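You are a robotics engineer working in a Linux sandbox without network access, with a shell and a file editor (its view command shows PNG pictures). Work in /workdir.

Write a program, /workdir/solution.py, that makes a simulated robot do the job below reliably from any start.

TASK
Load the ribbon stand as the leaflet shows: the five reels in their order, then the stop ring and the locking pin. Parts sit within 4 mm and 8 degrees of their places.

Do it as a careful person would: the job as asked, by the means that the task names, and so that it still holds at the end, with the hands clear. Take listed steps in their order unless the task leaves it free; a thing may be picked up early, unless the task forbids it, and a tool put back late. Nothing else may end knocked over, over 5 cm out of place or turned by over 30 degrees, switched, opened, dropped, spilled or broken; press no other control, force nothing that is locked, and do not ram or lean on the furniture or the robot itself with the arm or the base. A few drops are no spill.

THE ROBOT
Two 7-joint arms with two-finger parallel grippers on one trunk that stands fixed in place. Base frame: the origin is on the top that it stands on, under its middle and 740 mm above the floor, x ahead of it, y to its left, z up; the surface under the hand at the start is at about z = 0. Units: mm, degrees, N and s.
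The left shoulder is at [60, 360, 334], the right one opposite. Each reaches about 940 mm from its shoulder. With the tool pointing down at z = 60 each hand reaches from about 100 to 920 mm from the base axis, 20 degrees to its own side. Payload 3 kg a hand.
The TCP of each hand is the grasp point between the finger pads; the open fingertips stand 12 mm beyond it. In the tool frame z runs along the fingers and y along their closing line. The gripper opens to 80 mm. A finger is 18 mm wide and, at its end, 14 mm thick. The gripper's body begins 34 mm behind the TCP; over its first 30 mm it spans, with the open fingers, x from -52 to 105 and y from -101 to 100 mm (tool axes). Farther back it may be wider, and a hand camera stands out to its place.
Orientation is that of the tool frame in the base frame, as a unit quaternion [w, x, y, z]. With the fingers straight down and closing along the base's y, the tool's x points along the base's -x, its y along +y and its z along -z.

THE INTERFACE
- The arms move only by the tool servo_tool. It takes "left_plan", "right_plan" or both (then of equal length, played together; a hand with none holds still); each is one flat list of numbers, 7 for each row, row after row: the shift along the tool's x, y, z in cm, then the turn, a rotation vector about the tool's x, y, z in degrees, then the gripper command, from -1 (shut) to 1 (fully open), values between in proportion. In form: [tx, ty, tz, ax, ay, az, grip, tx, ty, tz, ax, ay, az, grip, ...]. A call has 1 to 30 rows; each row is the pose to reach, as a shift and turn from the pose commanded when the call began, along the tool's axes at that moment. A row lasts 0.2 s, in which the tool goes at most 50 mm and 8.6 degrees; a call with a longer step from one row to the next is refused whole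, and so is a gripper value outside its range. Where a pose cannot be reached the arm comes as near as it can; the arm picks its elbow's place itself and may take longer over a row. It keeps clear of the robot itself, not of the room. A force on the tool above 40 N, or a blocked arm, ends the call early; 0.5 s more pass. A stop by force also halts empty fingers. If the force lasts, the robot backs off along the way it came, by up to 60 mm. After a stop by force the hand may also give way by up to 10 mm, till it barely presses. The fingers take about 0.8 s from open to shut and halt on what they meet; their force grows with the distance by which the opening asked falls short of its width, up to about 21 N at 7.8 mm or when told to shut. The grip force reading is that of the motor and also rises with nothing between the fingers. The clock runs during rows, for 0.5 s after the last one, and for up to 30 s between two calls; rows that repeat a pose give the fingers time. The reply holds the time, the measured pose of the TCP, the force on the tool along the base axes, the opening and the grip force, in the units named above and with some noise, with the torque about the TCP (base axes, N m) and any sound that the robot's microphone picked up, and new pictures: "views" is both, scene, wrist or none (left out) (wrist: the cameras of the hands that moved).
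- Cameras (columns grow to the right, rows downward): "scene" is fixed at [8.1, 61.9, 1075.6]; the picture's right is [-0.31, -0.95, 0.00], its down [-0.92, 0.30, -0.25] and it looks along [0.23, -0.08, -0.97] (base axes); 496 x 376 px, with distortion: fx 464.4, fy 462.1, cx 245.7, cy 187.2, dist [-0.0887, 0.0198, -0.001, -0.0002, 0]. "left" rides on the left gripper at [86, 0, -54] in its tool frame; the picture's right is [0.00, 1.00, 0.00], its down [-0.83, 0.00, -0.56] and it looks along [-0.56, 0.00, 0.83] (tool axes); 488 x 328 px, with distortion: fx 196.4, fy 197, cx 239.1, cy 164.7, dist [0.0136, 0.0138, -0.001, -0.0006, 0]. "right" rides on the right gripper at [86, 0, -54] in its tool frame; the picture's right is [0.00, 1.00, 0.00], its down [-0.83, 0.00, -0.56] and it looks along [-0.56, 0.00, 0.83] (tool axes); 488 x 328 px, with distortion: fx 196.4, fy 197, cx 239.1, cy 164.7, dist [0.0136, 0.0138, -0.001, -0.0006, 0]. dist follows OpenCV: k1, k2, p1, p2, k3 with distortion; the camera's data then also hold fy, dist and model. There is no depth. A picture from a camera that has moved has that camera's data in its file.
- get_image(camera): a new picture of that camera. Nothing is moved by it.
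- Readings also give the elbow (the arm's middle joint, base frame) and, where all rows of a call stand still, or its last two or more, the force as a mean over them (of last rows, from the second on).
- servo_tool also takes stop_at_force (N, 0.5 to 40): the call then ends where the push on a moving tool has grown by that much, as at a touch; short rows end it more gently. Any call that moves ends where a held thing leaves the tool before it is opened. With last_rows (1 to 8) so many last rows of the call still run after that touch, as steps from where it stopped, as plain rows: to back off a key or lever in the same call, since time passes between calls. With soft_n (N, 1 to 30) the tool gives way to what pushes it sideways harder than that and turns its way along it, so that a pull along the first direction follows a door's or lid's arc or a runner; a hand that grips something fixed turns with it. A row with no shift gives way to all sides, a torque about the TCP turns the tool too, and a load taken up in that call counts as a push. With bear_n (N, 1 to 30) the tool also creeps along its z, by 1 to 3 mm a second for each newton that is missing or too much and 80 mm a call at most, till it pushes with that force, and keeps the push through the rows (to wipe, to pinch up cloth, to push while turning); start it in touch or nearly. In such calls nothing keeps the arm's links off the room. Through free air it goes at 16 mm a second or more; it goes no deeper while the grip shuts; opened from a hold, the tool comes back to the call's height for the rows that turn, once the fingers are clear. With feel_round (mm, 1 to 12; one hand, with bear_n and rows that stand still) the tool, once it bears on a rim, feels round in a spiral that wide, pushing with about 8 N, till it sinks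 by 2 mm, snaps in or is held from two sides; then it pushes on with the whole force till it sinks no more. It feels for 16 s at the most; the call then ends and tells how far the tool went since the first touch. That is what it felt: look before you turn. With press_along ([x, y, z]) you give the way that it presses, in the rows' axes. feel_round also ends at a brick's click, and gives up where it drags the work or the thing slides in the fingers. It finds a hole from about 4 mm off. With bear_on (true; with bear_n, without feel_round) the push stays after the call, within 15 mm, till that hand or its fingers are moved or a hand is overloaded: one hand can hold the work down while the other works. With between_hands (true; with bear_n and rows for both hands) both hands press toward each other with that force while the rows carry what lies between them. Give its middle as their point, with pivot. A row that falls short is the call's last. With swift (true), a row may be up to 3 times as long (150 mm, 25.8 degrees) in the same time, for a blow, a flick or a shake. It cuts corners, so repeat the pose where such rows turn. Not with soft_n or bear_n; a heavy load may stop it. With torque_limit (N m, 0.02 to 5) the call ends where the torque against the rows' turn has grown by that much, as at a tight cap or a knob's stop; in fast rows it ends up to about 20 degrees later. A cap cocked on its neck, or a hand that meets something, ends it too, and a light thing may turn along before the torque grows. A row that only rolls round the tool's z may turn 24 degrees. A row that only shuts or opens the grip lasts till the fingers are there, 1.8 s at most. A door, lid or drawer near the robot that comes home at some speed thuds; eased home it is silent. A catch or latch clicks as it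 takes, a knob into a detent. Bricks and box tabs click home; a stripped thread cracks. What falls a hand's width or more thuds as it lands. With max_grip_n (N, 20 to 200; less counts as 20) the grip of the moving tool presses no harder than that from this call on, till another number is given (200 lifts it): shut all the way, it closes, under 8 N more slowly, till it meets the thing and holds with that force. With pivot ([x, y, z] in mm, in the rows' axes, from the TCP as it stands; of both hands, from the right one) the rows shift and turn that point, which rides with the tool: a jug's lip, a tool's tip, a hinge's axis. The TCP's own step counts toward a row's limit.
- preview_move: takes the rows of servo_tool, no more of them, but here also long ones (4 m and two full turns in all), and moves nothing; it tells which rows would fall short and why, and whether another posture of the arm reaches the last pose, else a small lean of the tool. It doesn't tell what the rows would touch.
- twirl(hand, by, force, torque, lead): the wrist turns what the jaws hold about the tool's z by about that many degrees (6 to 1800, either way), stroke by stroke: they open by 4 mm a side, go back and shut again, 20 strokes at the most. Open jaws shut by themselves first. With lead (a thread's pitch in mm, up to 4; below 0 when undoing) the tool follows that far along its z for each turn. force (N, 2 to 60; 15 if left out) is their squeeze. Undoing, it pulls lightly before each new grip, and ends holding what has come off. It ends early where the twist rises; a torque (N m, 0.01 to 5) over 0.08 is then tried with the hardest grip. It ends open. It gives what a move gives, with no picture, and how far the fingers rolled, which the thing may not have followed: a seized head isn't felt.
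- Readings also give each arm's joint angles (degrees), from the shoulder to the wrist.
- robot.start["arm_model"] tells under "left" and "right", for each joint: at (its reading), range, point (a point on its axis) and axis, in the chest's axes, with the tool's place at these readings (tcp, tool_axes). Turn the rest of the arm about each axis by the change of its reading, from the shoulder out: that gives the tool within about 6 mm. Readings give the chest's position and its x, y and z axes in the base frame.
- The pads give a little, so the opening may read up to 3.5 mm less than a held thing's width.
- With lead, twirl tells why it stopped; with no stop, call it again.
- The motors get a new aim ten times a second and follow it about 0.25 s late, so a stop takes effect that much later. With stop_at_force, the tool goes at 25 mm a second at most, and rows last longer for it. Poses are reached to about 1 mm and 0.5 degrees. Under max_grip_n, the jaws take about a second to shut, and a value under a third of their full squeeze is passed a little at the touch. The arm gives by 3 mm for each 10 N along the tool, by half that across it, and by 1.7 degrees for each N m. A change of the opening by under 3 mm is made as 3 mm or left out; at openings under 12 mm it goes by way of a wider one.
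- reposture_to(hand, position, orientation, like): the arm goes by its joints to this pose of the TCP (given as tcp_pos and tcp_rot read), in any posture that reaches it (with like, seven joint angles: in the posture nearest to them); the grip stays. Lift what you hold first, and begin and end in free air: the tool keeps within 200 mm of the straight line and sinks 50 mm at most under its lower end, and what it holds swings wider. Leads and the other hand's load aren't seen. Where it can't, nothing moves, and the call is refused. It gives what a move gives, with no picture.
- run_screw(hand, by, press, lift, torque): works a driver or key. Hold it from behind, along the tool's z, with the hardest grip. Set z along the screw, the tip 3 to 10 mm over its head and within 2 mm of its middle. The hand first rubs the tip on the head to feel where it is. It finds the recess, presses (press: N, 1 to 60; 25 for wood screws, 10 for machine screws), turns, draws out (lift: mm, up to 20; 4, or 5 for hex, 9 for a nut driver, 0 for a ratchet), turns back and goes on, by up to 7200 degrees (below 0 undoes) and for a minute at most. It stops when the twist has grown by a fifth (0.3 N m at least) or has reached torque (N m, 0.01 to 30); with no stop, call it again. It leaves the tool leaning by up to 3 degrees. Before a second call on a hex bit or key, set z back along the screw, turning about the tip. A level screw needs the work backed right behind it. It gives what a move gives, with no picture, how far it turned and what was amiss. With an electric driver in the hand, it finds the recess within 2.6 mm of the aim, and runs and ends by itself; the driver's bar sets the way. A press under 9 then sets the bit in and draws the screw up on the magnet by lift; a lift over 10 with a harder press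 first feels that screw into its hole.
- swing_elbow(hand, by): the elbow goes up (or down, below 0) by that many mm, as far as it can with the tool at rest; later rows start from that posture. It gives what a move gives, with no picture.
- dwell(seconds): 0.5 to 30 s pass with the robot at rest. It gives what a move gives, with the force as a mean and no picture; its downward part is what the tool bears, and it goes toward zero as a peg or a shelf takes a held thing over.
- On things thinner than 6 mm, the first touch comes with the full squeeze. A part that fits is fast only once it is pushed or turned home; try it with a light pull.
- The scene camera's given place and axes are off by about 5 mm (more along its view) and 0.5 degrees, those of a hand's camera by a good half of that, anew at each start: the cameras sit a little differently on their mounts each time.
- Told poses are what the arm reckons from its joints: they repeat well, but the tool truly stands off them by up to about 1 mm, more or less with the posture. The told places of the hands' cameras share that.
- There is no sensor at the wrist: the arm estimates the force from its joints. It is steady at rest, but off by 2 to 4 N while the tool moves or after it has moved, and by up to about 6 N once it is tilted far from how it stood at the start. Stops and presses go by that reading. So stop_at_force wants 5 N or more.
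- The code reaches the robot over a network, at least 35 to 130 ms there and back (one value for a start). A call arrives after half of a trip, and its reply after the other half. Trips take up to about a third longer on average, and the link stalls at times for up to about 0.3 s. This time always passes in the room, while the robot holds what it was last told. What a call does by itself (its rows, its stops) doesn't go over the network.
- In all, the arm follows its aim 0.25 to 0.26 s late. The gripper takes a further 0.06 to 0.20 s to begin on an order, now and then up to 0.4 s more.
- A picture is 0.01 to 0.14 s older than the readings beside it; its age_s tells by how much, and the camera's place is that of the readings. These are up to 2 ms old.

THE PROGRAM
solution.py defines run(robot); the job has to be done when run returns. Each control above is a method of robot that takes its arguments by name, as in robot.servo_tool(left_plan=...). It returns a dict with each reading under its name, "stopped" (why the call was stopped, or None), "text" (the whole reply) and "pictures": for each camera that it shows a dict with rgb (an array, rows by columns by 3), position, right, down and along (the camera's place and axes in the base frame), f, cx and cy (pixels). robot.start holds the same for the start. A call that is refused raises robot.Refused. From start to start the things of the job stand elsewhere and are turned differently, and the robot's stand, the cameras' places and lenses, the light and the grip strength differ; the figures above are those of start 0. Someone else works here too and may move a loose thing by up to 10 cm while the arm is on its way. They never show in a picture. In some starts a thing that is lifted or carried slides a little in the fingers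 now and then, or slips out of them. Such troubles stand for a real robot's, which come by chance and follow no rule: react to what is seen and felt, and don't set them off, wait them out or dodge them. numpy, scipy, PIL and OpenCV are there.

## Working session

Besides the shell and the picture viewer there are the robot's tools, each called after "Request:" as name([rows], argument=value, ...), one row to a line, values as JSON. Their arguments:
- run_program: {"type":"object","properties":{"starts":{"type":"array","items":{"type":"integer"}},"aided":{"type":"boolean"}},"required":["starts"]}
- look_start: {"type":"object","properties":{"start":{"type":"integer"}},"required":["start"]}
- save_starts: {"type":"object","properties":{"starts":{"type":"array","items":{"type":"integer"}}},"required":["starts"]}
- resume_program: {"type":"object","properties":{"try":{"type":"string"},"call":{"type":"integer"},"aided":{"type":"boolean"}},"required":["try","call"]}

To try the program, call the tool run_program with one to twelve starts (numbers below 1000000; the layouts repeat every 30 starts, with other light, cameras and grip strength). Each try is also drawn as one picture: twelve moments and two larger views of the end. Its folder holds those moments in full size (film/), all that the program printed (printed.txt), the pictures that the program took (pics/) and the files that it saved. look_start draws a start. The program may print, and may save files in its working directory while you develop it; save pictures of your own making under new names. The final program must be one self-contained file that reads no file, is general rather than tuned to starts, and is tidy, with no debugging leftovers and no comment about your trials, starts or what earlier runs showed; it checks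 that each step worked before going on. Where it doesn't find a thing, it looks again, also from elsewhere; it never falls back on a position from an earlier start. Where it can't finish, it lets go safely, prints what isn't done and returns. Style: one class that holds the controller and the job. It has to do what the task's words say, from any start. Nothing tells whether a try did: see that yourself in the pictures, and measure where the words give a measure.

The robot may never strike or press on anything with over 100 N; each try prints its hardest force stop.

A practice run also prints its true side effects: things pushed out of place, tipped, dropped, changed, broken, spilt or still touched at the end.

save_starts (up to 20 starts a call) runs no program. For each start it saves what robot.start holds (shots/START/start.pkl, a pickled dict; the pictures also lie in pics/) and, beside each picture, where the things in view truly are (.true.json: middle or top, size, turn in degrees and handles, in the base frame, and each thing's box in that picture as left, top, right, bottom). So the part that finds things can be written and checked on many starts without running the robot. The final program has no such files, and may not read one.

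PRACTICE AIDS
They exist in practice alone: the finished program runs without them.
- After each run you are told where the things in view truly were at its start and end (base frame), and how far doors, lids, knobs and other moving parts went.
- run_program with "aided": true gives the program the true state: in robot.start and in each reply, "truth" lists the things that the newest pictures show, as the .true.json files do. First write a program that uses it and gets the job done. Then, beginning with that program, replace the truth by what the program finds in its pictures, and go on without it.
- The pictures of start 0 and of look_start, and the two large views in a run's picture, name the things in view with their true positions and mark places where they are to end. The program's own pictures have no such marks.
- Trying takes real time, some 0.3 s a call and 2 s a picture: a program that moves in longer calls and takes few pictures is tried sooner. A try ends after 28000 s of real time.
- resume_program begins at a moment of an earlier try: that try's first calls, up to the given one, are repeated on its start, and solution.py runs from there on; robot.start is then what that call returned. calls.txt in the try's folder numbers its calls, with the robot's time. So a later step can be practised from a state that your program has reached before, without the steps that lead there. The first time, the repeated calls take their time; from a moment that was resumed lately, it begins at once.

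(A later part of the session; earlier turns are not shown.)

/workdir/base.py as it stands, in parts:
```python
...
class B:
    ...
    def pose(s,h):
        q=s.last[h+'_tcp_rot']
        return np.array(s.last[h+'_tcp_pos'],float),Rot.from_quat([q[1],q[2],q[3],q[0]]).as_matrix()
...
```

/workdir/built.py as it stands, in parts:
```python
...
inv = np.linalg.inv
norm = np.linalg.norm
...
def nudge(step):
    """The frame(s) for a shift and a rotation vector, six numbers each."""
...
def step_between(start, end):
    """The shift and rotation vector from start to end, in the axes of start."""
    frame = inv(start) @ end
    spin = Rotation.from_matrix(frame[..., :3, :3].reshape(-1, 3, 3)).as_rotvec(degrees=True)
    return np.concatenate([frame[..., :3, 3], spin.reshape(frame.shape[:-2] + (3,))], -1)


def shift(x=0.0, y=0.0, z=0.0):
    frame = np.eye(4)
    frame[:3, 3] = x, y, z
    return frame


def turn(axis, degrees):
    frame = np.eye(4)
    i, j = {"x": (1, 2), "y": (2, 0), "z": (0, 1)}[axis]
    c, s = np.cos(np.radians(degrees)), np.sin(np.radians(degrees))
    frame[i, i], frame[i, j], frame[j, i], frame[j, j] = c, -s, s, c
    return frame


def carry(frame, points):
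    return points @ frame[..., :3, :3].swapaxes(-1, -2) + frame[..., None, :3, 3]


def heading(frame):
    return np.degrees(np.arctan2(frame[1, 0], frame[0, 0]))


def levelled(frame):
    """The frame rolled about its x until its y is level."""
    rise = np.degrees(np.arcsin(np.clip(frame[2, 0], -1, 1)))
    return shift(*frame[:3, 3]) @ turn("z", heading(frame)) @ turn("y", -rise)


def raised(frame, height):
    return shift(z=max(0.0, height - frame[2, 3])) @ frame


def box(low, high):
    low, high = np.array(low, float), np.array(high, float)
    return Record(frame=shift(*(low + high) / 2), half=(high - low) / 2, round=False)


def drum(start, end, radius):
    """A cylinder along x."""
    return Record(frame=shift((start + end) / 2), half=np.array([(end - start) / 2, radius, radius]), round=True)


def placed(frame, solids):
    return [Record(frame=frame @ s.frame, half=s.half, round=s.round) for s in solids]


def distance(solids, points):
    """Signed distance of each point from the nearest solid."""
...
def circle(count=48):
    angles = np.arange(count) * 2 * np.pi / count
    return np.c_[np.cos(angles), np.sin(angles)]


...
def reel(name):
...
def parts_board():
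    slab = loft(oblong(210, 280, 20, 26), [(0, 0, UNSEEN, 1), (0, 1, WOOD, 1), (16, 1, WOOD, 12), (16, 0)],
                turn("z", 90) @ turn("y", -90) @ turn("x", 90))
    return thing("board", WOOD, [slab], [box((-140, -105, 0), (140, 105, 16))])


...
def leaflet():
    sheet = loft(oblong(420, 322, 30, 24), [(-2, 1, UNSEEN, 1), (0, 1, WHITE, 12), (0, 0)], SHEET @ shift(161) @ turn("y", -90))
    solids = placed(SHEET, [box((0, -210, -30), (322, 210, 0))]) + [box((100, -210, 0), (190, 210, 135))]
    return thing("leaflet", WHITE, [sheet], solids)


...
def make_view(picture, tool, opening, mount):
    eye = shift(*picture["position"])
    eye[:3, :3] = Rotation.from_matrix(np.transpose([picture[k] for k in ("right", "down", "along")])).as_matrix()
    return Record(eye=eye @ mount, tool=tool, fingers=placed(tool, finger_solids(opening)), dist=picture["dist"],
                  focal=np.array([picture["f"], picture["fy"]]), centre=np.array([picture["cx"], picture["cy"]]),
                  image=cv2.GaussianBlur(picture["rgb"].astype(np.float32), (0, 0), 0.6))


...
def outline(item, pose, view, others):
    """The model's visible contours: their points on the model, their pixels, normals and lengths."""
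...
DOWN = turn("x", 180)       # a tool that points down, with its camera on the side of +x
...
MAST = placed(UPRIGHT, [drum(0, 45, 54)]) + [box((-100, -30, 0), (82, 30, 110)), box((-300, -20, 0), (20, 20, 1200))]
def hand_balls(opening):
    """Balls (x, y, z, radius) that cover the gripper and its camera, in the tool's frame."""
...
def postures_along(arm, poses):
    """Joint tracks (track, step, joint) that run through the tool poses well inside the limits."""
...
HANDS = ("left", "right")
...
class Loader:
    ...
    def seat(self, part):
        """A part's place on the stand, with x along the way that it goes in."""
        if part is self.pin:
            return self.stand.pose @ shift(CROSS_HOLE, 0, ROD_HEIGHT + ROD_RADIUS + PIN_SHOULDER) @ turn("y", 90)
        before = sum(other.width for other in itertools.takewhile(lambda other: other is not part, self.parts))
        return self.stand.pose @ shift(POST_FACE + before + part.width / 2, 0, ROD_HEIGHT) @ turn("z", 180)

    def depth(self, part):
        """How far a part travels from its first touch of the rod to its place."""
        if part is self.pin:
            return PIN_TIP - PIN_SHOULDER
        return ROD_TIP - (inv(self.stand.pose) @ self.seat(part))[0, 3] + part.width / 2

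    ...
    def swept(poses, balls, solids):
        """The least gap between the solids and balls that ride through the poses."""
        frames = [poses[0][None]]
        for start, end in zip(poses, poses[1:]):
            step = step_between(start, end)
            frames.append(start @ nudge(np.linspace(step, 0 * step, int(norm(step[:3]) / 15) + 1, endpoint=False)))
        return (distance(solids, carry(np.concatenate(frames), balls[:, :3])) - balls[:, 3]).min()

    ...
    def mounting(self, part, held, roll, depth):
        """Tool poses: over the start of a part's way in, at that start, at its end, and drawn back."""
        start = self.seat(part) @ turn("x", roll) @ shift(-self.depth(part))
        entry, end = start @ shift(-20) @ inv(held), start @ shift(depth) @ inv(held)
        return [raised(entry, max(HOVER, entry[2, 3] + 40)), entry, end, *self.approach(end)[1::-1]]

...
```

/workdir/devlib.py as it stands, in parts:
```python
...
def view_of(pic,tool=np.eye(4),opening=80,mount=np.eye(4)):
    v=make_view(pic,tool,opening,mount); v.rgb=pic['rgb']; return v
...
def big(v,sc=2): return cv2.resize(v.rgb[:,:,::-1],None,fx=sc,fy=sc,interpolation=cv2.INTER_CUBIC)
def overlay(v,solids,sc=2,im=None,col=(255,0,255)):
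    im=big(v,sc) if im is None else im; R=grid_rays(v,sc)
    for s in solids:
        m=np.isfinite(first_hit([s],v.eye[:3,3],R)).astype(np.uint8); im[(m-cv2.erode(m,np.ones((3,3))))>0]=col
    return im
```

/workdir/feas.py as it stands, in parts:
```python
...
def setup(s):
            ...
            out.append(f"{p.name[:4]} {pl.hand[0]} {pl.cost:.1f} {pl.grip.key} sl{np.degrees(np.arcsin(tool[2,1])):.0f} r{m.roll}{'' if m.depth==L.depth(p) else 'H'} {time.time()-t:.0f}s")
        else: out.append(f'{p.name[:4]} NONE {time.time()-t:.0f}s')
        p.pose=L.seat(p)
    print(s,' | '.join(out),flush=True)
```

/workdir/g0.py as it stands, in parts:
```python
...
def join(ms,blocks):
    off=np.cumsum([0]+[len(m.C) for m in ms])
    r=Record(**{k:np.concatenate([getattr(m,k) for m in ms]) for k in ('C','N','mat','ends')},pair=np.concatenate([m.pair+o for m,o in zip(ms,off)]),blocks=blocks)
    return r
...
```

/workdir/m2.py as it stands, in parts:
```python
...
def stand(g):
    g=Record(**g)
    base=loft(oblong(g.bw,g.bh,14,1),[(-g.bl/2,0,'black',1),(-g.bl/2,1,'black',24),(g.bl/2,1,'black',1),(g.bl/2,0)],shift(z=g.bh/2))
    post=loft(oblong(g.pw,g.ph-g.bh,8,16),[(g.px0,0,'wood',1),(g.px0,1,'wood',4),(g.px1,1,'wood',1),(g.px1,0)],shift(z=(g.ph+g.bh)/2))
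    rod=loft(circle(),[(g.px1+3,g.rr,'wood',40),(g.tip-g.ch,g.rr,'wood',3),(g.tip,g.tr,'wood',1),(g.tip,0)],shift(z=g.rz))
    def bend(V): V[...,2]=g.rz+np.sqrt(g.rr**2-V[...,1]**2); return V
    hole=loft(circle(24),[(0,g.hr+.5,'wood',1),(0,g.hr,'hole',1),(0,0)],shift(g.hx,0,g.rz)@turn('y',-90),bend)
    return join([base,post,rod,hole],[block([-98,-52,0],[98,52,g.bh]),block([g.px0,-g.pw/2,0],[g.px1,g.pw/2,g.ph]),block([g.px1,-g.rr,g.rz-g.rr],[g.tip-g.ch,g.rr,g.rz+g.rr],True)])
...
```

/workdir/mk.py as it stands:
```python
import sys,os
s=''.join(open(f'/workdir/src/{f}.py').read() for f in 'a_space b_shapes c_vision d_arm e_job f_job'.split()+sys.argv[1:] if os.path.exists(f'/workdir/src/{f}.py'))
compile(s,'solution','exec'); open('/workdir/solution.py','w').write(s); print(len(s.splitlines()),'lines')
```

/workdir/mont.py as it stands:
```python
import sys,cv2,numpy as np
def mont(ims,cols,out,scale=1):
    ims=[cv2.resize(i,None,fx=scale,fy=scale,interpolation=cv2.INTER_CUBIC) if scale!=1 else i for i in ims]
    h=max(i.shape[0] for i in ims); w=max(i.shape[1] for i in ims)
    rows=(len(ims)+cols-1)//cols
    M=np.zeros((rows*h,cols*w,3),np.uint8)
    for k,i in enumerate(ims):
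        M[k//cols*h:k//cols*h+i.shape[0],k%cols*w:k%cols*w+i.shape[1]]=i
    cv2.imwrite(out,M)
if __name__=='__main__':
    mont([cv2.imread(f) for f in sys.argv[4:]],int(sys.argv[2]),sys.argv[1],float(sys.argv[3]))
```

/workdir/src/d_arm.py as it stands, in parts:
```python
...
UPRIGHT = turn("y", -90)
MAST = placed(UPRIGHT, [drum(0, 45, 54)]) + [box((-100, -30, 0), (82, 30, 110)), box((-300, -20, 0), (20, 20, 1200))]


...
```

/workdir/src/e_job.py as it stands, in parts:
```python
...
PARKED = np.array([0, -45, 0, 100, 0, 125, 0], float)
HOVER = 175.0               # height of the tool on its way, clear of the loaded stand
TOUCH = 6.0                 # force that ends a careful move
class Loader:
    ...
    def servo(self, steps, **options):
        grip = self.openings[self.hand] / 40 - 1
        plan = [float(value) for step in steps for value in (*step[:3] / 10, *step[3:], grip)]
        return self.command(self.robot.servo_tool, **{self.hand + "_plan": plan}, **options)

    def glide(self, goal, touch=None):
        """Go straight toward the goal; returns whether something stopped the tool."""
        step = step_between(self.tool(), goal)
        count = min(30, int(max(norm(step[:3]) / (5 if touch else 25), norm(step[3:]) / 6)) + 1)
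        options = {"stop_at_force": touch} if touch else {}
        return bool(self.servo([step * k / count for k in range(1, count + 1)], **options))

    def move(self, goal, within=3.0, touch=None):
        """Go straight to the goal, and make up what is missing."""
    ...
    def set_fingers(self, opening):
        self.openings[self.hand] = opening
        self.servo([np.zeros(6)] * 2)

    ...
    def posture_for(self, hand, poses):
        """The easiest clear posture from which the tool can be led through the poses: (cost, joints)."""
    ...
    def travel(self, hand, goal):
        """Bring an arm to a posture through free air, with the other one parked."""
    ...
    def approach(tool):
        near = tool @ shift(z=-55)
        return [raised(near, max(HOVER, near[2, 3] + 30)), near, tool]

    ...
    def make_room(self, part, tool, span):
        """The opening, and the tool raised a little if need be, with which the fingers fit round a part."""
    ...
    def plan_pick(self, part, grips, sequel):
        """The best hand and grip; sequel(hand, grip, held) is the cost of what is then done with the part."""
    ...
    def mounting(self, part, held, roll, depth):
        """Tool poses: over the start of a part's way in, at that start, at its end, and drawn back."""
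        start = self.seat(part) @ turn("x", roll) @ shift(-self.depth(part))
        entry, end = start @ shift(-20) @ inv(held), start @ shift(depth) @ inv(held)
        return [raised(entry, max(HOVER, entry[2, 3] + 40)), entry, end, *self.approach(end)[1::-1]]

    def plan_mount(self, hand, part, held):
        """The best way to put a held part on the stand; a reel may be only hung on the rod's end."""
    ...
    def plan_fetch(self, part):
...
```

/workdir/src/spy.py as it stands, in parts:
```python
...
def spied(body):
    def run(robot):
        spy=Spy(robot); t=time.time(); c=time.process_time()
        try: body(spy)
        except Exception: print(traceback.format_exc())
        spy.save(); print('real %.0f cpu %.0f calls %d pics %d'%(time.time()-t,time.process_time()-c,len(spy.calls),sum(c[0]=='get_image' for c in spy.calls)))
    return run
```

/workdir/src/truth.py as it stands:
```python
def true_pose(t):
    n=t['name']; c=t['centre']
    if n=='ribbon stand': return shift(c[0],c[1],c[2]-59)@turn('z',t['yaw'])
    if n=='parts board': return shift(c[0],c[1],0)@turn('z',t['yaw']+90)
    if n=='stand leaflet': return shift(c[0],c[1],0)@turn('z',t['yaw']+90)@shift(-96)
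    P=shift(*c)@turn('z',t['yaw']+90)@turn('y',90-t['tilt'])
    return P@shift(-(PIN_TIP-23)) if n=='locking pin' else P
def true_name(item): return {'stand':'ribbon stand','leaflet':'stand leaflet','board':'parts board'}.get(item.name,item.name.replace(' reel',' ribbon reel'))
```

```bash
cd /workdir
cat >> src/e_job.py <<'E'
    def rough_grips(self, part):
        """Ways to take a part from above, good enough to move it to a better spot."""
        lying = abs(part.pose[2, 0]) < 0.7
        frame = levelled(part.pose @ turn("z", 180 * (part is not self.pin and part.pose[2, 0] > 0)))
        points = carry(part.pose, part.centres)
        yaws = np.arange(0, 360, 90 if lying and part is not self.pin else 22.5)
        grips = []
        for yaw, pitch, aside in itertools.product(yaws, (0, 20, -20), (0, 4, -4)):
            tool = shift(*frame[:3, 3]) @ turn("z", heading(frame) + yaw) @ shift(aside) @ turn("y", pitch) @ DOWN
            x, y, _ = carry(inv(tool), points).T
            between = y[np.abs(x) < 10]
            cost = abs(pitch) / 15 + abs(aside) / 4 + lying * (4 * abs(np.sin(np.radians(2 * yaw))) + abs(np.sin(np.radians(yaw))))
            grips.append(Record(cost=cost, key=(yaw, pitch), frame=frame, span=np.ptp(between),
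                                tool=tool @ shift(y=(between.min() + between.max()) / 2)))
        return sorted(grips, key=lambda grip: grip.cost)

    def free_spots(self, part):
        """Resting poses on the open table, the roomiest and most central first."""
        ground = np.array([(x, y, 8.0) for x in range(150, 560, 20) for y in range(-440, 441, 20)])
        room = distance(self.room(part)[1:], ground)
        worth = np.minimum(room, part.radius + 50) - norm(ground[:, :2] - [350, 0], axis=1) / 12
        spots = []
        for k in np.argsort(-worth):
            if room[k] > part.radius + 25 and all(norm(ground[k] - other) > 70 for other in spots):
                spots.append(ground[k])
        rests = [shift(z=part.radius)] + ([] if part is self.pin else [shift(z=part.width / 2) @ turn("y", 90)])
        return [shift(*spot[:2]) @ turn("z", yaw) @ rest for rest in rests for spot in spots[:8] for yaw in range(0, 360, 45)]

    def plan_set_down(self, hand, part, held, spots):
        """The best of the spots, given as (cost, pose), for a hand to put a held part down on."""
        best = Record(cost=np.inf)
        for cost, spot in spots:
            tool = spot @ inv(held)
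            cost += (np.degrees(np.arccos(np.clip(-tool[2, 2], -1, 1))) / 30) ** 2
            if cost + 0.5 < best.cost and tool[2, 2] < -0.6:
                tool = self.make_room(part, tool, np.ptp(carry(held, part.centres)[:, 1]))[1]
                if tool is not None:
                    extra, joints = self.posture_for(hand, [raised(tool, HOVER)] + self.approach(tool)[::-1])
                    if cost + extra < best.cost:
                        best = Record(cost=cost + extra, joints=joints, tool=tool)
        return best

    def good_spots(self, part):
        """Free spots, as (cost, pose), from which the part could be taken to the stand."""
        now, found = part.pose, []
        for part.pose in self.free_spots(part):
            cost = self.plan_fetch(part).cost
            if cost < np.inf:
                found.append((cost, part.pose))
                if len(found) == 8:
                    break
        part.pose = now
        return sorted(found, key=lambda spot: spot[0])

    def plan_shift(self, part, spots):
        costs = {}

        def sequel(hand, grip, held):
            if (hand, grip.key) not in costs:
                costs[hand, grip.key] = self.plan_set_down(hand, part, held, spots).cost - spots[0][0]
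            return costs[hand, grip.key]

        return self.plan_pick(part, self.rough_grips(part) + self.grips(part), sequel)

E
python3 - <<'E'
s=open('/workdir/feas.py').read()
s=s.replace("""        else: out.append(f'{p.name[:4]} NONE {time.time()-t:.0f}s')
""","""        if pl.cost>9:
            sp=L.good_spots(p); t1=time.time(); pl=L.plan_shift(p,sp) if sp else pl
            out.append(f'{p.name[:4]} SHIFT {len(sp)} '+(f'{sp[0][0]:.1f} {pl.hand[0]} {pl.cost:.1f} {np.array(pl.grip.key)} op{pl.opening:.0f}' if pl.cost<99 and sp else 'NONE')+f' {t1-t:.0f}+{time.time()-t1:.0f}s')
""")
open('/workdir/feas.py','w').write(s)
E
export OMP_NUM_THREADS=1 OPENBLAS_NUM_THREADS=1; (python3 feas.py $(seq 0 14) > /tmp/f1 2>&1 &  sleep 1; python3 feas.py $(seq 15 29) > /tmp/f2 2>&1; wait); cat /tmp/f1 /tmp/f2 | sed 's/ sl0//g; s/(0, 0) //g; s/ r0//g; s/ [01]s / /g'
```

```text
0 red  r 1.9 (12, 0) | gold r 1.1 | gree l 0.5 | pink r 0.5 | blue l 0.5 | stop r 0.5 | lock SHIFT 8 5.7 l 3.1 [90.  0.] op61 12+0s
1 red  l 2.7 (12, 0) | gold l 1.5 (12, 0) | gree l 0.5 | pink r 1.8 r15 | blue l 0.7 | stop r 1.8 r15 | lock l 6.6 (40, 0) 1s
2 red  l 0.6 | gold r 1.0 (12, 0) | gree l 0.5 | pink r 0.8 | blue l 0.6 | stop r 0.6 | lock r 0.7 (90, 0) 0s
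3 red  l 3.2 (12, 0) sl-12 2s | gold l 1.3 (12, 0) | gree l 0.6 | pink l 1.5 (12, 0) | blue l 2.1 sl-12 | stop l 3.0 2s | lock SHIFT 8 7.8 r 0.6 [180.   0.] op36 20+0s
4 red  r 3.6 sl-12 r-15 | gold l 1.8 (12, 0) | gree l 0.7 | pink l 1.6 | blue l 0.9 | stop r 2.3 r-15 | lock SHIFT 8 7.4 r 5.0 [112.5   0. ] op56 16+0s
5 red  l 2.4 (12, 0) | gold r 1.7 r-15 | gree l 0.7 | pink r 1.6 r-15 | blue l 0.9 | stop r 1.6 r-15 | lock r 7.8 (40, 0) r45 2s
6 red  l 2.8 (12, 180) sl-0 | gold l 2.6 (12, 0) sl-12 | gree l 0.7 | pink l 2.2 sl-12 | blue l 0.9 | stop r 2.6 r-15 | lock SHIFT 8 11.7 l 2.5 [90.  0.] op61 22+0s
7 red  l 4.9 (25, 0) sl-12 2s | gold l 1.1 (12, 0) | gree l 0.5 | pink l 1.3 (12, 0) | blue l 3.1 (12, 0) sl12 | stop l 2.9 | lock SHIFT 8 6.4 r 5.2 [270.   0.] op61 25+1s
8 red  l 2.6 (12, 0) | gold l 2.0 (12, 0) | gree l 0.6 | pink l 1.9 | blue l 0.8 | stop r 2.5 r-15 | lock SHIFT 8 7.4 l 6.5 [270.  20.] op55 9+1s
9 red  r 3.9 r30 2s | gold l 0.7 | gree l 0.5 | pink l 0.7 | blue l 0.9 | stop l 2.0 | lock r 8.3 (30, 0) 1s
10 red  l 4.0 sl24 2s | gold l 2.7 | gree l 1.1 | pink l 2.3 | blue l 1.4 | stop r 3.2 r-30 | lock SHIFT 8 7.4 r 0.8 [0. 0.] op36 8+0s
11 red  l 1.8 sl12 | gold r 2.1 (12, 0) r15 | gree l 0.5 | pink l 1.3 | blue l 0.6 | stop r 0.7 | lock r 0.7 (90, 0) 0s
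12 red  l 0.8 | gold r 0.7 | gree l 0.8 | pink r 0.7 | blue l 0.8 | stop r 0.6 | lock r 0.6 (90, 0) 0s
13 red  l 1.8 sl12 | gold r 1.7 | gree l 0.5 | pink r 1.4 (12, 0) | blue l 1.8 sl-12 | stop r 0.7 | lock r 7.1 (30, 0) r30 1s
14 red  l 2.8 (12, 180) sl-0 | gold l 1.6 (12, 0) | gree l 0.6 | pink l 1.0 | blue l 0.7 | stop r 1.8 r-15 | lock r 9.8 (45, 0) r15 2s | lock SHIFT 8 8.6 r 5.6 [  0. -20.] op36 13+4s
15 red  l 2.2 | gold r 1.5 r-15 | gree l 2.2 | pink r 1.6 r-15 | blue l 2.2 | stop r 1.6 r-15 | lock r 1.2 (90, 0) r180 2s
16 red  l 4.4 (12, 0) sl-12 4s | gold l 2.2 (12, 0) | gree l 0.5 | pink l 1.3 | blue l 0.8 | stop l 4.5 sl-12 3s | lock l 9.4 (40, 0) r315 2s | lock SHIFT 8 7.5 l 0.7 [180.   0.] op36 22+0s
17 red  l 0.6 | gold r 0.5 | gree l 0.5 | pink r 0.5 | blue l 0.5 | stop r 0.5 | lock SHIFT 8 5.4 r 4.6 [157.5   0. ] op38 8+0s
18 red  l 3.1 (25, 0) | gold l 0.5 | gree l 0.6 | pink l 0.5 | blue l 1.5 (12, 0) | stop l 2.1 | lock r 7.0 (35, 0) r315 2s
19 red  r 3.9 r-30 2s | gold l 0.8 | gree l 0.7 | pink l 1.0 | blue l 1.0 | stop l 1.9 | lock SHIFT 8 7.5 l 4.9 [292.5   0. ] op56 9+1s
20 red  l 0.6 | gold l 2.1 | gree l 0.5 | pink l 0.7 | blue l 0.6 | stop r 1.4 | lock SHIFT 8 5.6 r 4.9 [202.5   0. ] op38 6+0s
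21 red  l 1.3 | gold r 1.1 | gree l 0.6 | pink r 0.5 | blue l 0.6 | stop r 0.5 | lock SHIFT 8 5.4 l 3.2 [270.   0.] op61 10+0s
22 red  l 1.3 | gold r 1.6 | gree l 0.6 | pink r 1.2 | blue l 1.8 sl-12 | stop r 0.7 | lock SHIFT 8 NONE 4+1s
23 red  r 3.3 (25, 0) 2s | gold r 1.7 (12, 0) | gree l 0.5 | pink r 1.3 | blue l 0.8 | stop r 0.5 | lock r 0.7 (90, 0) 0s
24 red  l 3.1 (12, 0) 2s | gold l 1.3 (12, 0) | gree l 0.5 | pink l 1.7 (12, 0) | blue l 0.7 | stop l 2.9 2s | lock SHIFT 0 NONE 30+0s
25 red  l 1.8 sl12 | gold l 2.1 (12, 0) | gree l 0.5 | pink l 0.8 | blue l 0.5 | stop l 4.5 sl-12 2s | lock SHIFT 8 6.0 l 0.9 [180.   0.] op36 10+0s
26 red  l 1.8 sl12 | gold r 1.9 (12, 0) r15 | gree l 0.5 | pink r 1.2 (12, 0) | blue l 0.6 | stop r 0.8 | lock SHIFT 8 5.5 r 4.4 [180. -20.] op36 5+2s
27 red  r 6.8 sl-12 r-30 2s | gold l 2.4 | gree l 0.7 | pink l 2.2 | blue l 2.1 sl-12 | stop l 4.5 sl-12 2s | lock SHIFT 8 7.4 r 0.6 [0. 0.] op36 7+0s
28 red  l 3.4 (12, 0) sl-12 | gold l 1.5 (12, 0) | gree l 0.7 | pink l 1.5 (12, 0) | blue l 2.1 sl-12 | stop l 4.1 sl-12 2s | lock r 3.9 (60, 0) r150 3s
29 red  l 2.6 sl12 | gold l 2.5 | gree l 1.3 | pink l 2.0 | blue l 1.4 | stop r 2.9 | lock r 2.5 (90, 0) r180 2s
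```

```bash
cd /workdir; export OMP_NUM_THREADS=1 OPENBLAS_NUM_THREADS=1; python3 - <<'E'
from feas import *
for s in (24,6,27):
  L=setup(s)
  for p in L.parts[:-1]: p.pose=L.seat(p)
  p=L.pin
  for pitch in (30,40,50):
    held=inv(shift(z=0)@turn('y',-pitch)@DOWN)@shift(z=-6)
    for h in HANDS:
        o=[]
        for roll in range(0,360,15):
            poses=L.mounting(p,held,roll,L.depth(p))
            g=L.swept(poses,hand_balls(30),L.room(p))
            o.append('%4s'%('h' if g<.5 else 'k' if not len(postures_along(L.arms[h],poses)) else '%.1f'%L.posture_for(h,poses)[0]))
        print(s,pitch,h[0],''.join(o))
  print([round(heading(L.mounting(p,held,r,9)[1])) for r in range(0,360,15)])
E
```

```text
24 30 l  inf inf inf   h   h   h   h   h   h   h   h   h   h   h   h   h   h   h   h   h   h inf inf inf
24 30 r    k   k   k   h   h   h   h   h   h   h   h   h   h   h   h   h   h   h   h   h   h   k   k   k
24 40 l  inf inf inf inf   h   h   h   h   h   h   h   h   h   h   h   h   h   h   h   h   h inf inf inf
24 40 r    k   k   k inf   h   h   h   h   h   h   h   h   h   h   h   h   h   h   h   h   h   k   k   k
24 50 l  inf inf inf inf   h   h   h   h   h   h   h   h   h   h   h   h   h   h   h   h   h inf inf inf
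24 50 r    k   k   k inf   h   h   h   h   h   h   h   h   h   h   h   h   h   h   h   h   h   k   k   k
[-165, -180, 165, 150, 135, 120, 105, 90, 75, 60, 45, 30, 15, 0, -15, -30, -45, -60, -75, -90, -105, -120, -135, -150]
6 30 l  inf inf 5.8   k   h   h   h   h   h   h   h   h   h   h   h   h   h   h   h   h   h inf inf inf
6 30 r  inf inf inf inf   h   h   h   h   h   h   h   h   h   h   h   h   h   h   h   h   h   k   k   k
6 40 l  inf inf   k   k   h   h   h   h   h   h   h   h   h   h   h   h   h   h   h   h   h inf inf inf
6 40 r  inf inf inf inf   h   h   h   h   h   h   h   h   h   h   h   h   h   h   h   h   h   k   k   k
6 50 l  inf inf inf inf   h   h   h   h   h   h   h   h   h   h   h   h   h   h   h   h   h inf inf inf
6 50 r  inf inf inf inf   h   h   h   h   h   h   h   h   h   h   h   h   h   h   h   h   h   k   k   k
[167, 152, 137, 122, 107, 92, 77, 62, 47, 32, 17, 2, -13, -28, -43, -58, -73, -88, -103, -118, -133, -148, -163, -178]
27 30 l    h   h   h   k   h   h   h   h   h   h   h   h   h   h   h   h   h   h   h   h   h   h   h   h
27 30 r    h   h   h 1.7   h   h   h   h   h   h   h   h   h   h   h   h   h   h   h   h   h   h   h   h
27 40 l    h   h   h   k   h   h   h   h   h   h   h   h   h   h   h   h   h   h   h   h   h   h   h   h
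27 40 r    h   h   h 1.8   h   h   h   h   h   h   h   h   h   h   h   h   h   h   h   h   h   h   h   h
27 50 l    h   h   h   k   h   h   h   h   h   h   h   h   h   h   h   h   h   h   h   h   h   h inf   h
27 50 r    h   h   h 1.9   h   h   h   h   h   h   h   h   h   h   h   h   h   h   h   h   h   h inf   h
[139, 124, 109, 94, 79, 64, 49, 34, 19, 4, -11, -26, -41, -56, -71, -86, -101, -116, -131, -146, -161, -176, 169, 154]
```

```bash
cd /workdir; python3 - <<'E'
from devlib import *
st,C=pickle.load(open('runs/009_start27/calls.pkl','rb'))
P=[r['pictures'][k['camera']] for n,k,r in C if n=='get_image']
P=[P[0],P[6],P[-1]]+[pickle.load(open(f'shots/{s}/start.pkl','rb'))['pictures']['scene'] for s in (17,3,20)]
S=MAST[:2]+placed(shift(0,0,100)@turn('y',-12),[box((-20,-16,0),(16,16,700))])
mont([overlay(view_of(p),S) for p in P],3,'v/a.png',.66)
print([np.round(p['position']) for p in P])
E
```

```text
[array([281.,  87., 254.]), array([ 305., -217.,  254.]), array([  28.,  -27., 1078.]), array([128., 205., 986.]), array([-44., 104., 988.]), array([ -44.,  119., 1311.])]
```

View /workdir/v/a.png

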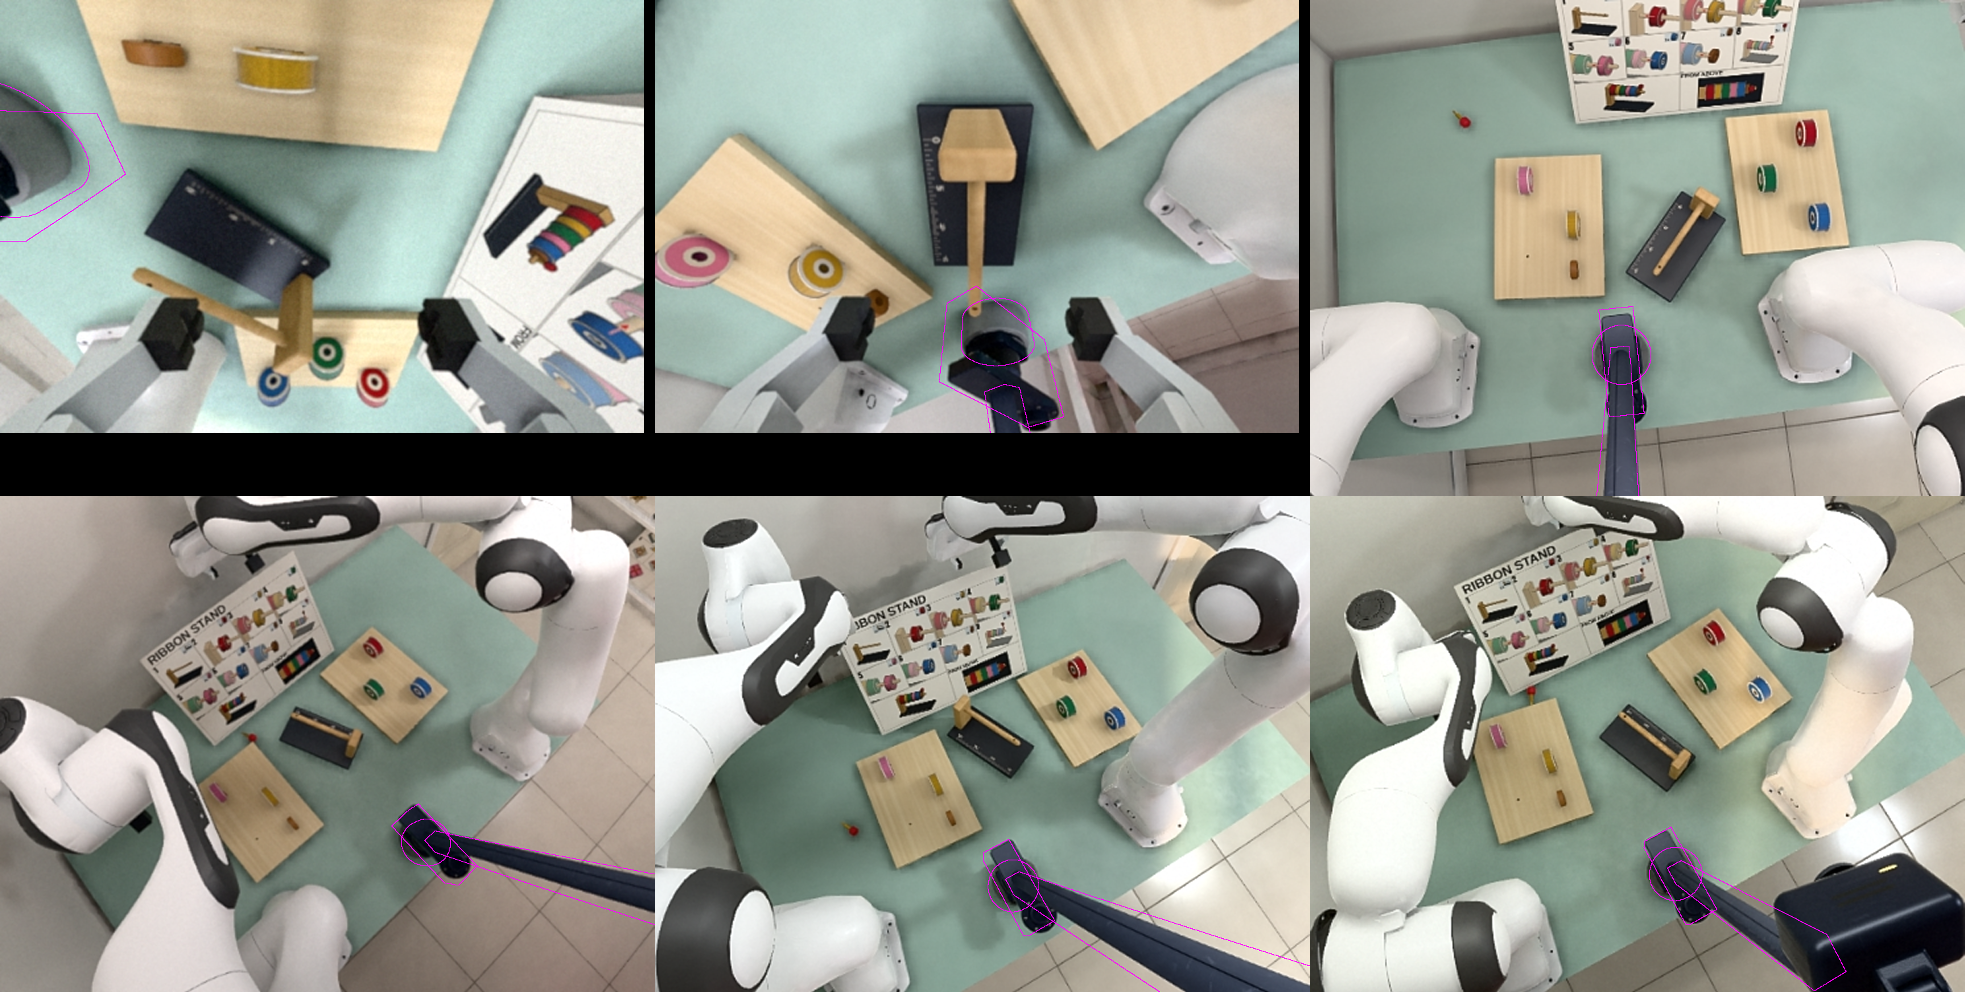

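```bash
cd /workdir
python3 - <<'E'
p='src/d_arm.py'; s=open(p).read()
s=s.replace("""MAST = placed(UPRIGHT, [drum(0, 45, 54)]) + [box((-100, -30, 0), (82, 30, 110)), box((-300, -20, 0), (20, 20, 1200))]
""","""MAST = [box((-110, -30, 0), (82, 30, 110))] + placed(UPRIGHT, [drum(0, 45, 54)])
MAST += placed(shift(z=100) @ turn("y", -12), [box((-30, -18, 0), (12, 18, 1000))])
""")
open(p,'w').write(s)
p='src/e_job.py'; s=open(p).read()
s=s.replace("return [raised(entry, max(HOVER, entry[2, 3] + 40)), entry, end, *self.approach(end)[1::-1]]","return [raised(entry, max(HOVER, entry[2, 3] + 40)), entry, end, raised(end, HOVER)]")
s=s.replace("[raised(tool, HOVER)] + self.approach(tool)[::-1])","[raised(tool, HOVER), tool])")
open(p,'w').write(s)
E
cat > src/f_job.py <<'E'
    # ------------------------------------------------------------ looking

    def look(self):
        picture = self.robot.get_image(camera=self.hand)["pictures"][self.hand]
        return make_view(picture, self.tool(), self.width(), self.mounts[self.hand])

    def hiding(self, item, view):
        """The solids that may hide a thing in a view."""
        solids = self.solids(item)
        if self.load and self.load.part is not item:
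            solids += placed(view.tool @ self.load.frame, self.load.part.solids)
        return solids

    def put_stand(self, pose):
        """Note where the stand is; what hangs on its rod goes with it."""
        for part in self.parts:
            if part.on_rod:
                part.pose = pose @ inv(self.stand.pose) @ part.pose
        self.stand.pose = pose

    def track_stand(self, views):
        pose = self.search(self.stand, views)
        pose = shift(*pose[:2, 3]) @ turn("z", heading(pose))
        pose, share, _ = fit_edges(self.stand, pose, views, self.hiding(self.stand, views[-1]), (3, 3, 1, 0.3, 0.3, 2))
        self.put_stand(pose)

    def track(self, part, views):
        pose = self.search(part, views)
        part.pose, share, _ = fit_edges(part, pose, views, self.hiding(part, views[-1]), (3, 3, 3, 0.001, 4, 4))

    def track_load(self, view):
        part = self.load.part
        pose = self.search(part, [view])
        frame = inv(view.tool) @ pose
        across = np.degrees(np.arctan2(-frame[0, 2] * 0 + frame[1, 2], frame[1, 1]))
        pose = pose @ turn("x", across)
        pose, share, _ = fit_edges(part, pose, [view], self.hiding(part, view), (3, 3, 3, 0.001, 4, 4))
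        self.load.frame = inv(view.tool) @ pose

    def viewpoints(self, hand, point, yaws, height, tilt):
        """For each yaw that the arm can take, a posture from which its camera sees the point."""
        for yaw in yaws:
            tool = shift(*point[:2], height) @ turn("z", yaw) @ turn("y", -tilt) @ DOWN
            tool = shift(*(tool[:3, 0] * [1, 1, 0] * (tilt - 20))) @ tool
            joints = self.posture_for(hand, [tool])[1]
            if joints is not None and self.swept([tool], hand_balls(80), self.room()) > 15:
                yield joints

    def calibrate(self, hand):
        """Find how a camera sits on its mount, from views of the stand from several sides."""
        views = []
        for yaws, height, tilt in (((180, 210, 150), 200, 20), ((90, 60, 120), 190, 0), ((270, 300, 240), 190, 0)):
            for joints in itertools.islice(self.viewpoints(hand, self.stand.pose[:3, 3], yaws, height, tilt), 1):
                self.travel(hand, joints)
                views.append(self.look())
        pose, share, self.mounts[hand] = fit_edges(self.stand, self.search(self.stand, views), views, self.solids(self.stand),
                                                   (5, 5, 0.5, 0.1, 0.1, 3), (6, 4, 3, 2, 1.5, 1.2), (2.5,) * 3 + (0.3,) * 3)
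        self.put_stand(pose)

    # ------------------------------------------------------------ handling

    def pick(self, part, plan):
        """Take a part and lift it; returns False if it turns out to lie elsewhere."""
        grasp, expected = inv(part.pose) @ plan.grip.tool, part.pose
        frame = inv(part.pose) @ plan.grip.frame
        self.travel(plan.hand, plan.joints)
        self.set_fingers(min(80.0, plan.opening))
        views = []
        for stage in (1, 2, 2):
            views.append(self.look())
            self.track(part, views)
            change = step_between(expected, part.pose)
            opening, tool = self.make_room(part, part.pose @ grasp, plan.grip.span)
            if tool is None or opening < plan.opening - 0.1 or norm(change[:3]) > 15 or norm(change[4:]) > 10:
                self.move(raised(self.tool(), HOVER))
                return False
            self.move(self.approach(tool)[stage], within=(3, 0.7)[stage - 1], touch=(None, TOUCH + 2)[stage - 1])
        self.set_fingers(0.0)
        if abs(self.width() - plan.grip.span + 1) > 4:
            raise RuntimeError(f"the fingers did not close on the {part.name}")
        self.load = Record(part=part, frame=inv(self.tool()) @ part.pose @ frame, width=self.width())
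        self.move(shift(z=25) @ self.tool(), touch=15)
        self.move(raised(self.tool(), HOVER))
        return True

    def release(self):
        """Let go of the load where it is and draw the hand up."""
        part, width = self.load.part, self.load.width
        part.pose, self.load = self.tool() @ self.load.frame, None
        self.set_fingers(min(80.0, width + 10))
        self.move(raised(self.tool(), HOVER))

    def set_down(self, spots):
        plan = self.plan_set_down(self.hand, self.load.part, self.load.frame, spots)
        if plan.cost == np.inf:
            raise RuntimeError(f"there is no spot for the {self.load.part.name}")
        self.travel(self.hand, plan.joints)
        self.move(shift(z=20) @ plan.tool)
        self.glide(plan.tool, TOUCH)
        self.release()

    def line_up(self, plan):
        """Bring the load to the start of its way in, by sight; returns the tool's pose at the end of that way."""
        part, views = self.load.part, []
        self.travel(self.hand, plan.joints)
        for within in (1.0, 0.25):
            views.append(self.look())
            self.track_load(views[-1])
            self.track_stand(views)
            _, entry, end, _ = self.mounting(part, self.load.frame, plan.roll, plan.depth)
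            self.move(entry, within, touch=TOUCH + 2)
        return end

    def thread(self, plan):
        end = self.line_up(plan)
        part = self.load.part
        way = self.seat(part)[:3, 0]
        start = self.tool()
        for d in (10, 18, 22, 26, 30, 40, 50, 80, 110, 140, 170):
            if d < (end[:3, 3] - start[:3, 3]) @ way - 5:
                st = self.glide(shift(*way * d) @ start, 8)
                print('   in', d, st, (np.array(self.reading[self.hand + "_ft_force"]) @ self.seat(part)[:3, :3]).round(1), step_between(self.tool(), shift(*way * d) @ start).round(1))
        st = self.glide(shift(*way * 3) @ end, TOUCH)
        print('   end', st, (np.array(self.reading[self.hand + "_ft_force"]) @ self.seat(part)[:3, :3]).round(1), step_between(self.tool(), end).round(1))
        self.look()
        self.release()
        part.on_rod = True

    def insert_pin(self, plan):
        end = self.line_up(plan)
        self.move(shift(z=self.depth(self.pin) + 2) @ end, 0.2, TOUCH)
        self.look()
        st = self.glide(shift(z=-3) @ end, TOUCH)
        print('   end', st, self.reading[self.hand + "_ft_force"], (self.tool() - end)[:3, 3].round(1))
        self.look()
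        if (self.tool() - end)[2, 3] > 4:
            way = self.tool()[2, :3] * -1
            self.servo([np.zeros(6)] * 2, bear_n=8, feel_round=3, press_along=way.tolist())
            print(self.reading["text"], (self.tool() - end)[:3, 3].round(1))
            self.look()
        self.release()
        self.pin.on_rod = True
        self.look()

    def fetch(self, part):
        plan = self.plan_fetch(part)
        if plan.cost > 10:
            spots = self.good_spots(part)
            shift_plan = self.plan_shift(part, spots) if spots else plan
            if shift_plan.cost < np.inf:
                if self.pick(part, shift_plan):
                    self.set_down(spots)
                return
        if plan.cost == np.inf:
            raise RuntimeError(f"no grip can bring the {part.name} to the stand")
        if self.pick(part, plan):
            plan = self.plan_mount(self.hand, part, self.load.frame)
            (self.insert_pin if part is self.pin else self.thread)(plan)

E
cat > src/x2.py <<'E'
def _search(L,item,views):
    t=L.robot.truth[true_name(item)]; P=true_pose(t)
    ref=views[-1].tool@L.load.frame if L.load and L.load.part is item else item.pose
    if item is L.stand or ref is None: return P
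    a=P[:3,0]*(1 if item is L.pin or P[:3,0]@ref[:3,0]>0 else -1)
    Q=shift(*P[:3,3]); Q[:3,:3]=Rotation.align_vectors([a],[ref[:3,0]])[0].as_matrix()@ref[:3,:3]
    return Q
Loader.search=_search
_fit=fit_edges
def fit_edges(item,pose,views,*a,**k):
    r=_fit(item,pose,views,*a,**k); print('  fit',item.name,len(views),step_between(pose,r[0]).round(1),round(r[1],2),step_between(np.eye(4),r[2]).round(2) if len(a)>3 else ''); return r
def body(robot):
    L=Loader(robot)
    for h in HANDS:
        L.hand=h; L.move(raised(L.tool(),400))
    for h in HANDS:
        L.hand=h; L.travel(h,PARKED)
    for h,y in (('left',380),('left',130),('right',-400),('right',-130)):
        L.travel(h,L.posture_for(h,[shift(330,y,380)@turn('z',180)@turn('y',-28)@DOWN])[1]); L.look()
    for it in [L.stand,L.leaflet]+L.parts: it.pose=true_pose(robot.truth[true_name(it)])
    for t in robot.boards: b=parts_board(); b.pose=true_pose(t); L.boards.append(b)
    L.bounds=[box((L.leaflet.pose[0,3]+206,-2000,0),(2000,2000,2000)),box((-2000,540,0),(2000,2000,2000))]
    L.calibrate('right'); L.calibrate('left')
    for p in L.parts:
        for k in range(4):
            print('==',p.name,len(robot.calls))
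            L.fetch(p)
            if p.on_rod: break
        print('   stand',robot.truth['ribbon stand']['centre'],robot.truth['ribbon stand']['yaw'],'held',L.hand)
    L.travel(L.hand,PARKED)
run=spied(body)
E
python3 mk.py truth spy x2
```

```text
975 lines
```

Request:
run_program(starts=[1], aided=true)

```text
start 1: the program ran to its end; ended at 74 s after 55 calls; force stops 0; side effects: ribbons red is still touched; picture: runs/010_start1/film.png
truly, at the start (base frame, mm): ribbon stand middle [280.0, -90.0, 59.0], turned -41.0 degrees; red ribbon reel middle [438.0, -375.0, 39.0], turned -176.0 degrees; gold ribbon reel middle [315.0, 107.0, 39.0], turned -170.0 degrees; green ribbon reel middle [347.0, -292.0, 39.0], turned -176.0 degrees; pink ribbon reel middle [388.0, 211.0, 39.0], turned -170.0 degrees; blue ribbon reel middle [268.0, -387.0, 39.0], turned -176.0 degrees; locking pin middle [474.0, 230.0, 10.0], turned 4.0 degrees; stand leaflet middle [615.0, -80.0, 133.0], turned -90.0 degrees; parts board middle [350.0, -336.0, 8.0], turned -86.0 degrees
truly, at the end (base frame, mm): ribbon stand middle [280.0, -90.0, 59.0], turned -41.0 degrees; red ribbon reel middle [361.0, -160.0, 149.0], turned 80.0 degrees; green ribbon reel middle [347.0, -292.0, 39.0], turned -176.0 degrees; pink ribbon reel middle [388.0, 211.0, 39.0], turned -170.0 degrees; blue ribbon reel middle [268.0, -387.0, 39.0], turned -176.0 degrees; locking pin middle [474.0, 230.0, 10.0], turned 4.0 degrees; parts board middle [350.0, -336.0, 8.0], turned -86.0 degrees; stand leaflet middle [615.0, -80.0, 133.0], turned -90.0 degrees; parts board middle [311.0, 157.0, 8.0], turned -80.0 degrees
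  fit stand 3 [-0.3  0.6 -0.9  0.   0.1 -0.4] 0.93 [ 2.38 -0.56 -0.3   0.    0.25  0.23]
  fit stand 3 [-0.4 -0.3  0.1 -0.   0.2 -0.7] 0.94 [ 1.41 -0.98 -2.06 -0.04 -0.15  0.45]
== red reel 34
  fit red reel 1 [-1.8 -0.2 -7.8  0.  -1.2 -0.2] 0.9 
  fit red reel 2 [ 0.2 -0.7  0.9 -0.  -0.  -0.2] 0.92 
  fit red reel 3 [ 0.4  0.5  1.6  0.   0.1 -0.2] 0.73 
  fit red reel 1 [-0.4 -1.6 -0.1 -0.   0.2  1.6] 0.12 
  fit stand 1 [-1.3 -0.2 -0.   0.  -0.1 -0.8] 1.0 
  [52] text: time: 71.4
left_tcp_pos: [362.5, -164.3, 150.9]
left_tcp_rot: [-0.171, 0.267, 0.82, 0.477]
left_ft_force: [-1.2, 0.1, -1.5]
left_moment: [0.05, -0.21, -0.01]
left_gripper_width: 54.9
left_finger_force
  [53] text: time: 72.2
left_tcp_pos: [361.8, -163.1, 150.7]
left_tcp_rot: [-0.171, 0.266, 0.817, 0.481]
left_ft_force: [-0.7, 0.3, -1.7]
left_moment: [0.08, -0.16, 0.04]
left_gripper_width: 54.9
left_finger_force
  [54] text: time: 72.9
left_tcp_pos: [360.7, -162.1, 150.0]
left_tcp_rot: [-0.174, 0.267, 0.815, 0.483]
left_ft_force: [-0.2, -0.2, -1.5]
left_moment: [0.08, -0.17, 0.09]
left_gripper_width: 54.9
left_finger_forc
  [55] text: time: 73.8
left_tcp_pos: [359.9, -161.6, 150.1]
left_tcp_rot: [-0.173, 0.265, 0.814, 0.487]
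left_ft_force: [-0.2, -1.1, -1.7]
left_moment: [0.09, -0.13, 0.17]
left_gripper_width: 54.9
left_finger_forc
Traceback (most recent call last):
  File "solution.py", line 941, in run
    try: body(spy)
         ~~~~^^^^^
  File "solution.py", line 971, in body
    L.fetch(p)
    ~~~~~~~^^^
  File "solution.py", line 905, in fetch
    (self.insert_pin if part is self.pin else self.thread)(plan)
    ~~~~~~~~~~~~~~~~~~~~~~~~~~~~~~~~~~~~~~~~~~~~~~~~~~~~~~^^^^^^
  File "solution.py", line 862, in thread
    end = self.line_up(plan)
  File "solution.py", line 858, in line_up
    self.move(entry, within, touch=TOUCH + 2)
    ~~~~~~~~~^^^^^^^^^^^^^^^^^^^^^^^^^^^^^^^^
  File "solution.py", line 496, in move
    raise RuntimeError("the hand fell short of its goal")
RuntimeError: the hand fell short of its goal

real 120 cpu 2 calls 55 pics 14
```

```bash
cd /workdir; cat >> devlib.py <<'E'
def load_run(d,mounts=None):
    st,C=pickle.load(open(glob.glob(f'/workdir/runs/{d:03d}_*/calls.pkl')[0],'rb')); last=st; V=[]
    for i,(n,k,r) in enumerate(C):
        if isinstance(r,str): continue
        if n=='get_image':
            h=k['camera']
            if h=='scene': continue
            w,x,y,z=last[h+'_tcp_rot']; T=shift(*last[h+'_tcp_pos']); T[:3,:3]=Rotation.from_quat([x,y,z,w]).as_matrix()
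            v=view_of(r['pictures'][h],T,last[h+'_gripper_width'],nudge((mounts or {}).get(h,np.zeros(6)))); v.hand=h; v.call=i+1; v.width=last[h+'_gripper_width']; v.pic=r['pictures'][h]
            v.truth={t['name']:t for t in r.get('truth') or []}; v.boards=[t for t in r.get('truth') or [] if t['name']=='parts board']; V.append(v)
        elif 'time' in r: last=r
    return V
def show(v,item,pose,others=[],sc=4,half=60,im=None):
    pts,uv,n,ln=outline(item,pose,v,others); im=big(v,sc) if im is None else im
    for p in uv: cv2.circle(im,tuple(np.round(((p+.5)*sc-.5)*16).astype(int)),16,(255,0,255),-1,cv2.LINE_AA,4)
    if not half: return im
    c=np.clip(uv.mean(0) if len(uv) else v.centre,half,np.array(v.image.shape[1::-1])-half).astype(int)
    return im[(c[1]-half)*sc:(c[1]+half)*sc,(c[0]-half)*sc:(c[0]+half)*sc]
E
python3 - <<'E'
from devlib import *
V=load_run(10,dict(left=[1.41,-.98,-2.06,-.04,-.15,.45]))
R=reel('red'); out=[]
for v in V[10:]:
    t=v.truth['red ribbon reel']; print(t, v.tool.round(2)[:3].tolist())
    P=true_pose(t); out.append(show(v,R,P,half=80,sc=3))
    Q,sh,_=fit_edges(R,P,[v],[],(3,3,3,.001,4,4)); print(step_between(P,Q).round(1),sh); out.append(show(v,R,Q,half=80,sc=3))
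mont(out,4,'v/a.png')
E
```

```text
{'name': 'red ribbon reel', 'centre': [438.0, -375.0, 39.0], 'size': [56.0, 56.0, 26.0], 'yaw': -176.0, 'tilt': 90, 'foot_top_z': [11.0, 67.0]} [[0.07, -1.0, 0.02, 437.2], [-0.98, -0.07, -0.2, -363.2], [0.21, -0.0, -0.98, 175.4]]
[-2.2 -0.2 -8.3  0.  -0.2 -0.2] 0.9375
{'name': 'red ribbon reel', 'centre': [438.0, -375.0, 39.0], 'size': [56.0, 56.0, 26.0], 'yaw': -176.0, 'tilt': 90, 'foot_top_z': [11.0, 67.0]} [[0.06, -1.0, 0.02, 436.8], [-0.97, -0.07, -0.23, -360.9], [0.23, -0.0, -0.97, 84.8]]
[ 0.4 -0.8  1.3 -0.   0.3 -0.3] 0.9469026548672567
{'name': 'red ribbon reel', 'centre': [438.0, -375.0, 39.0], 'size': [56.0, 56.0, 26.0], 'yaw': -176.0, 'tilt': 90, 'foot_top_z': [11.0, 67.0]} [[0.06, -1.0, 0.02, 437.6], [-0.98, -0.06, -0.2, -374.6], [0.21, -0.01, -0.98, 39.8]]
[ 0.5  0.6  1.7  0.   0.1 -0.2] 0.919047619047619
{'name': 'red ribbon reel', 'centre': [364.0, -165.0, 172.0], 'size': [56.0, 56.0, 26.0], 'yaw': 113.0, 'tilt': 90, 'foot_top_z': [144.0, 200.0]} [[-0.73, 0.66, -0.16, 363.4], [0.65, 0.75, 0.15, -164.7], [0.21, 0.01, -0.98, 174.7]]
[ 0.2  1.2  0.4 -0.   1.  -1.6] 0.13302752293577982
```

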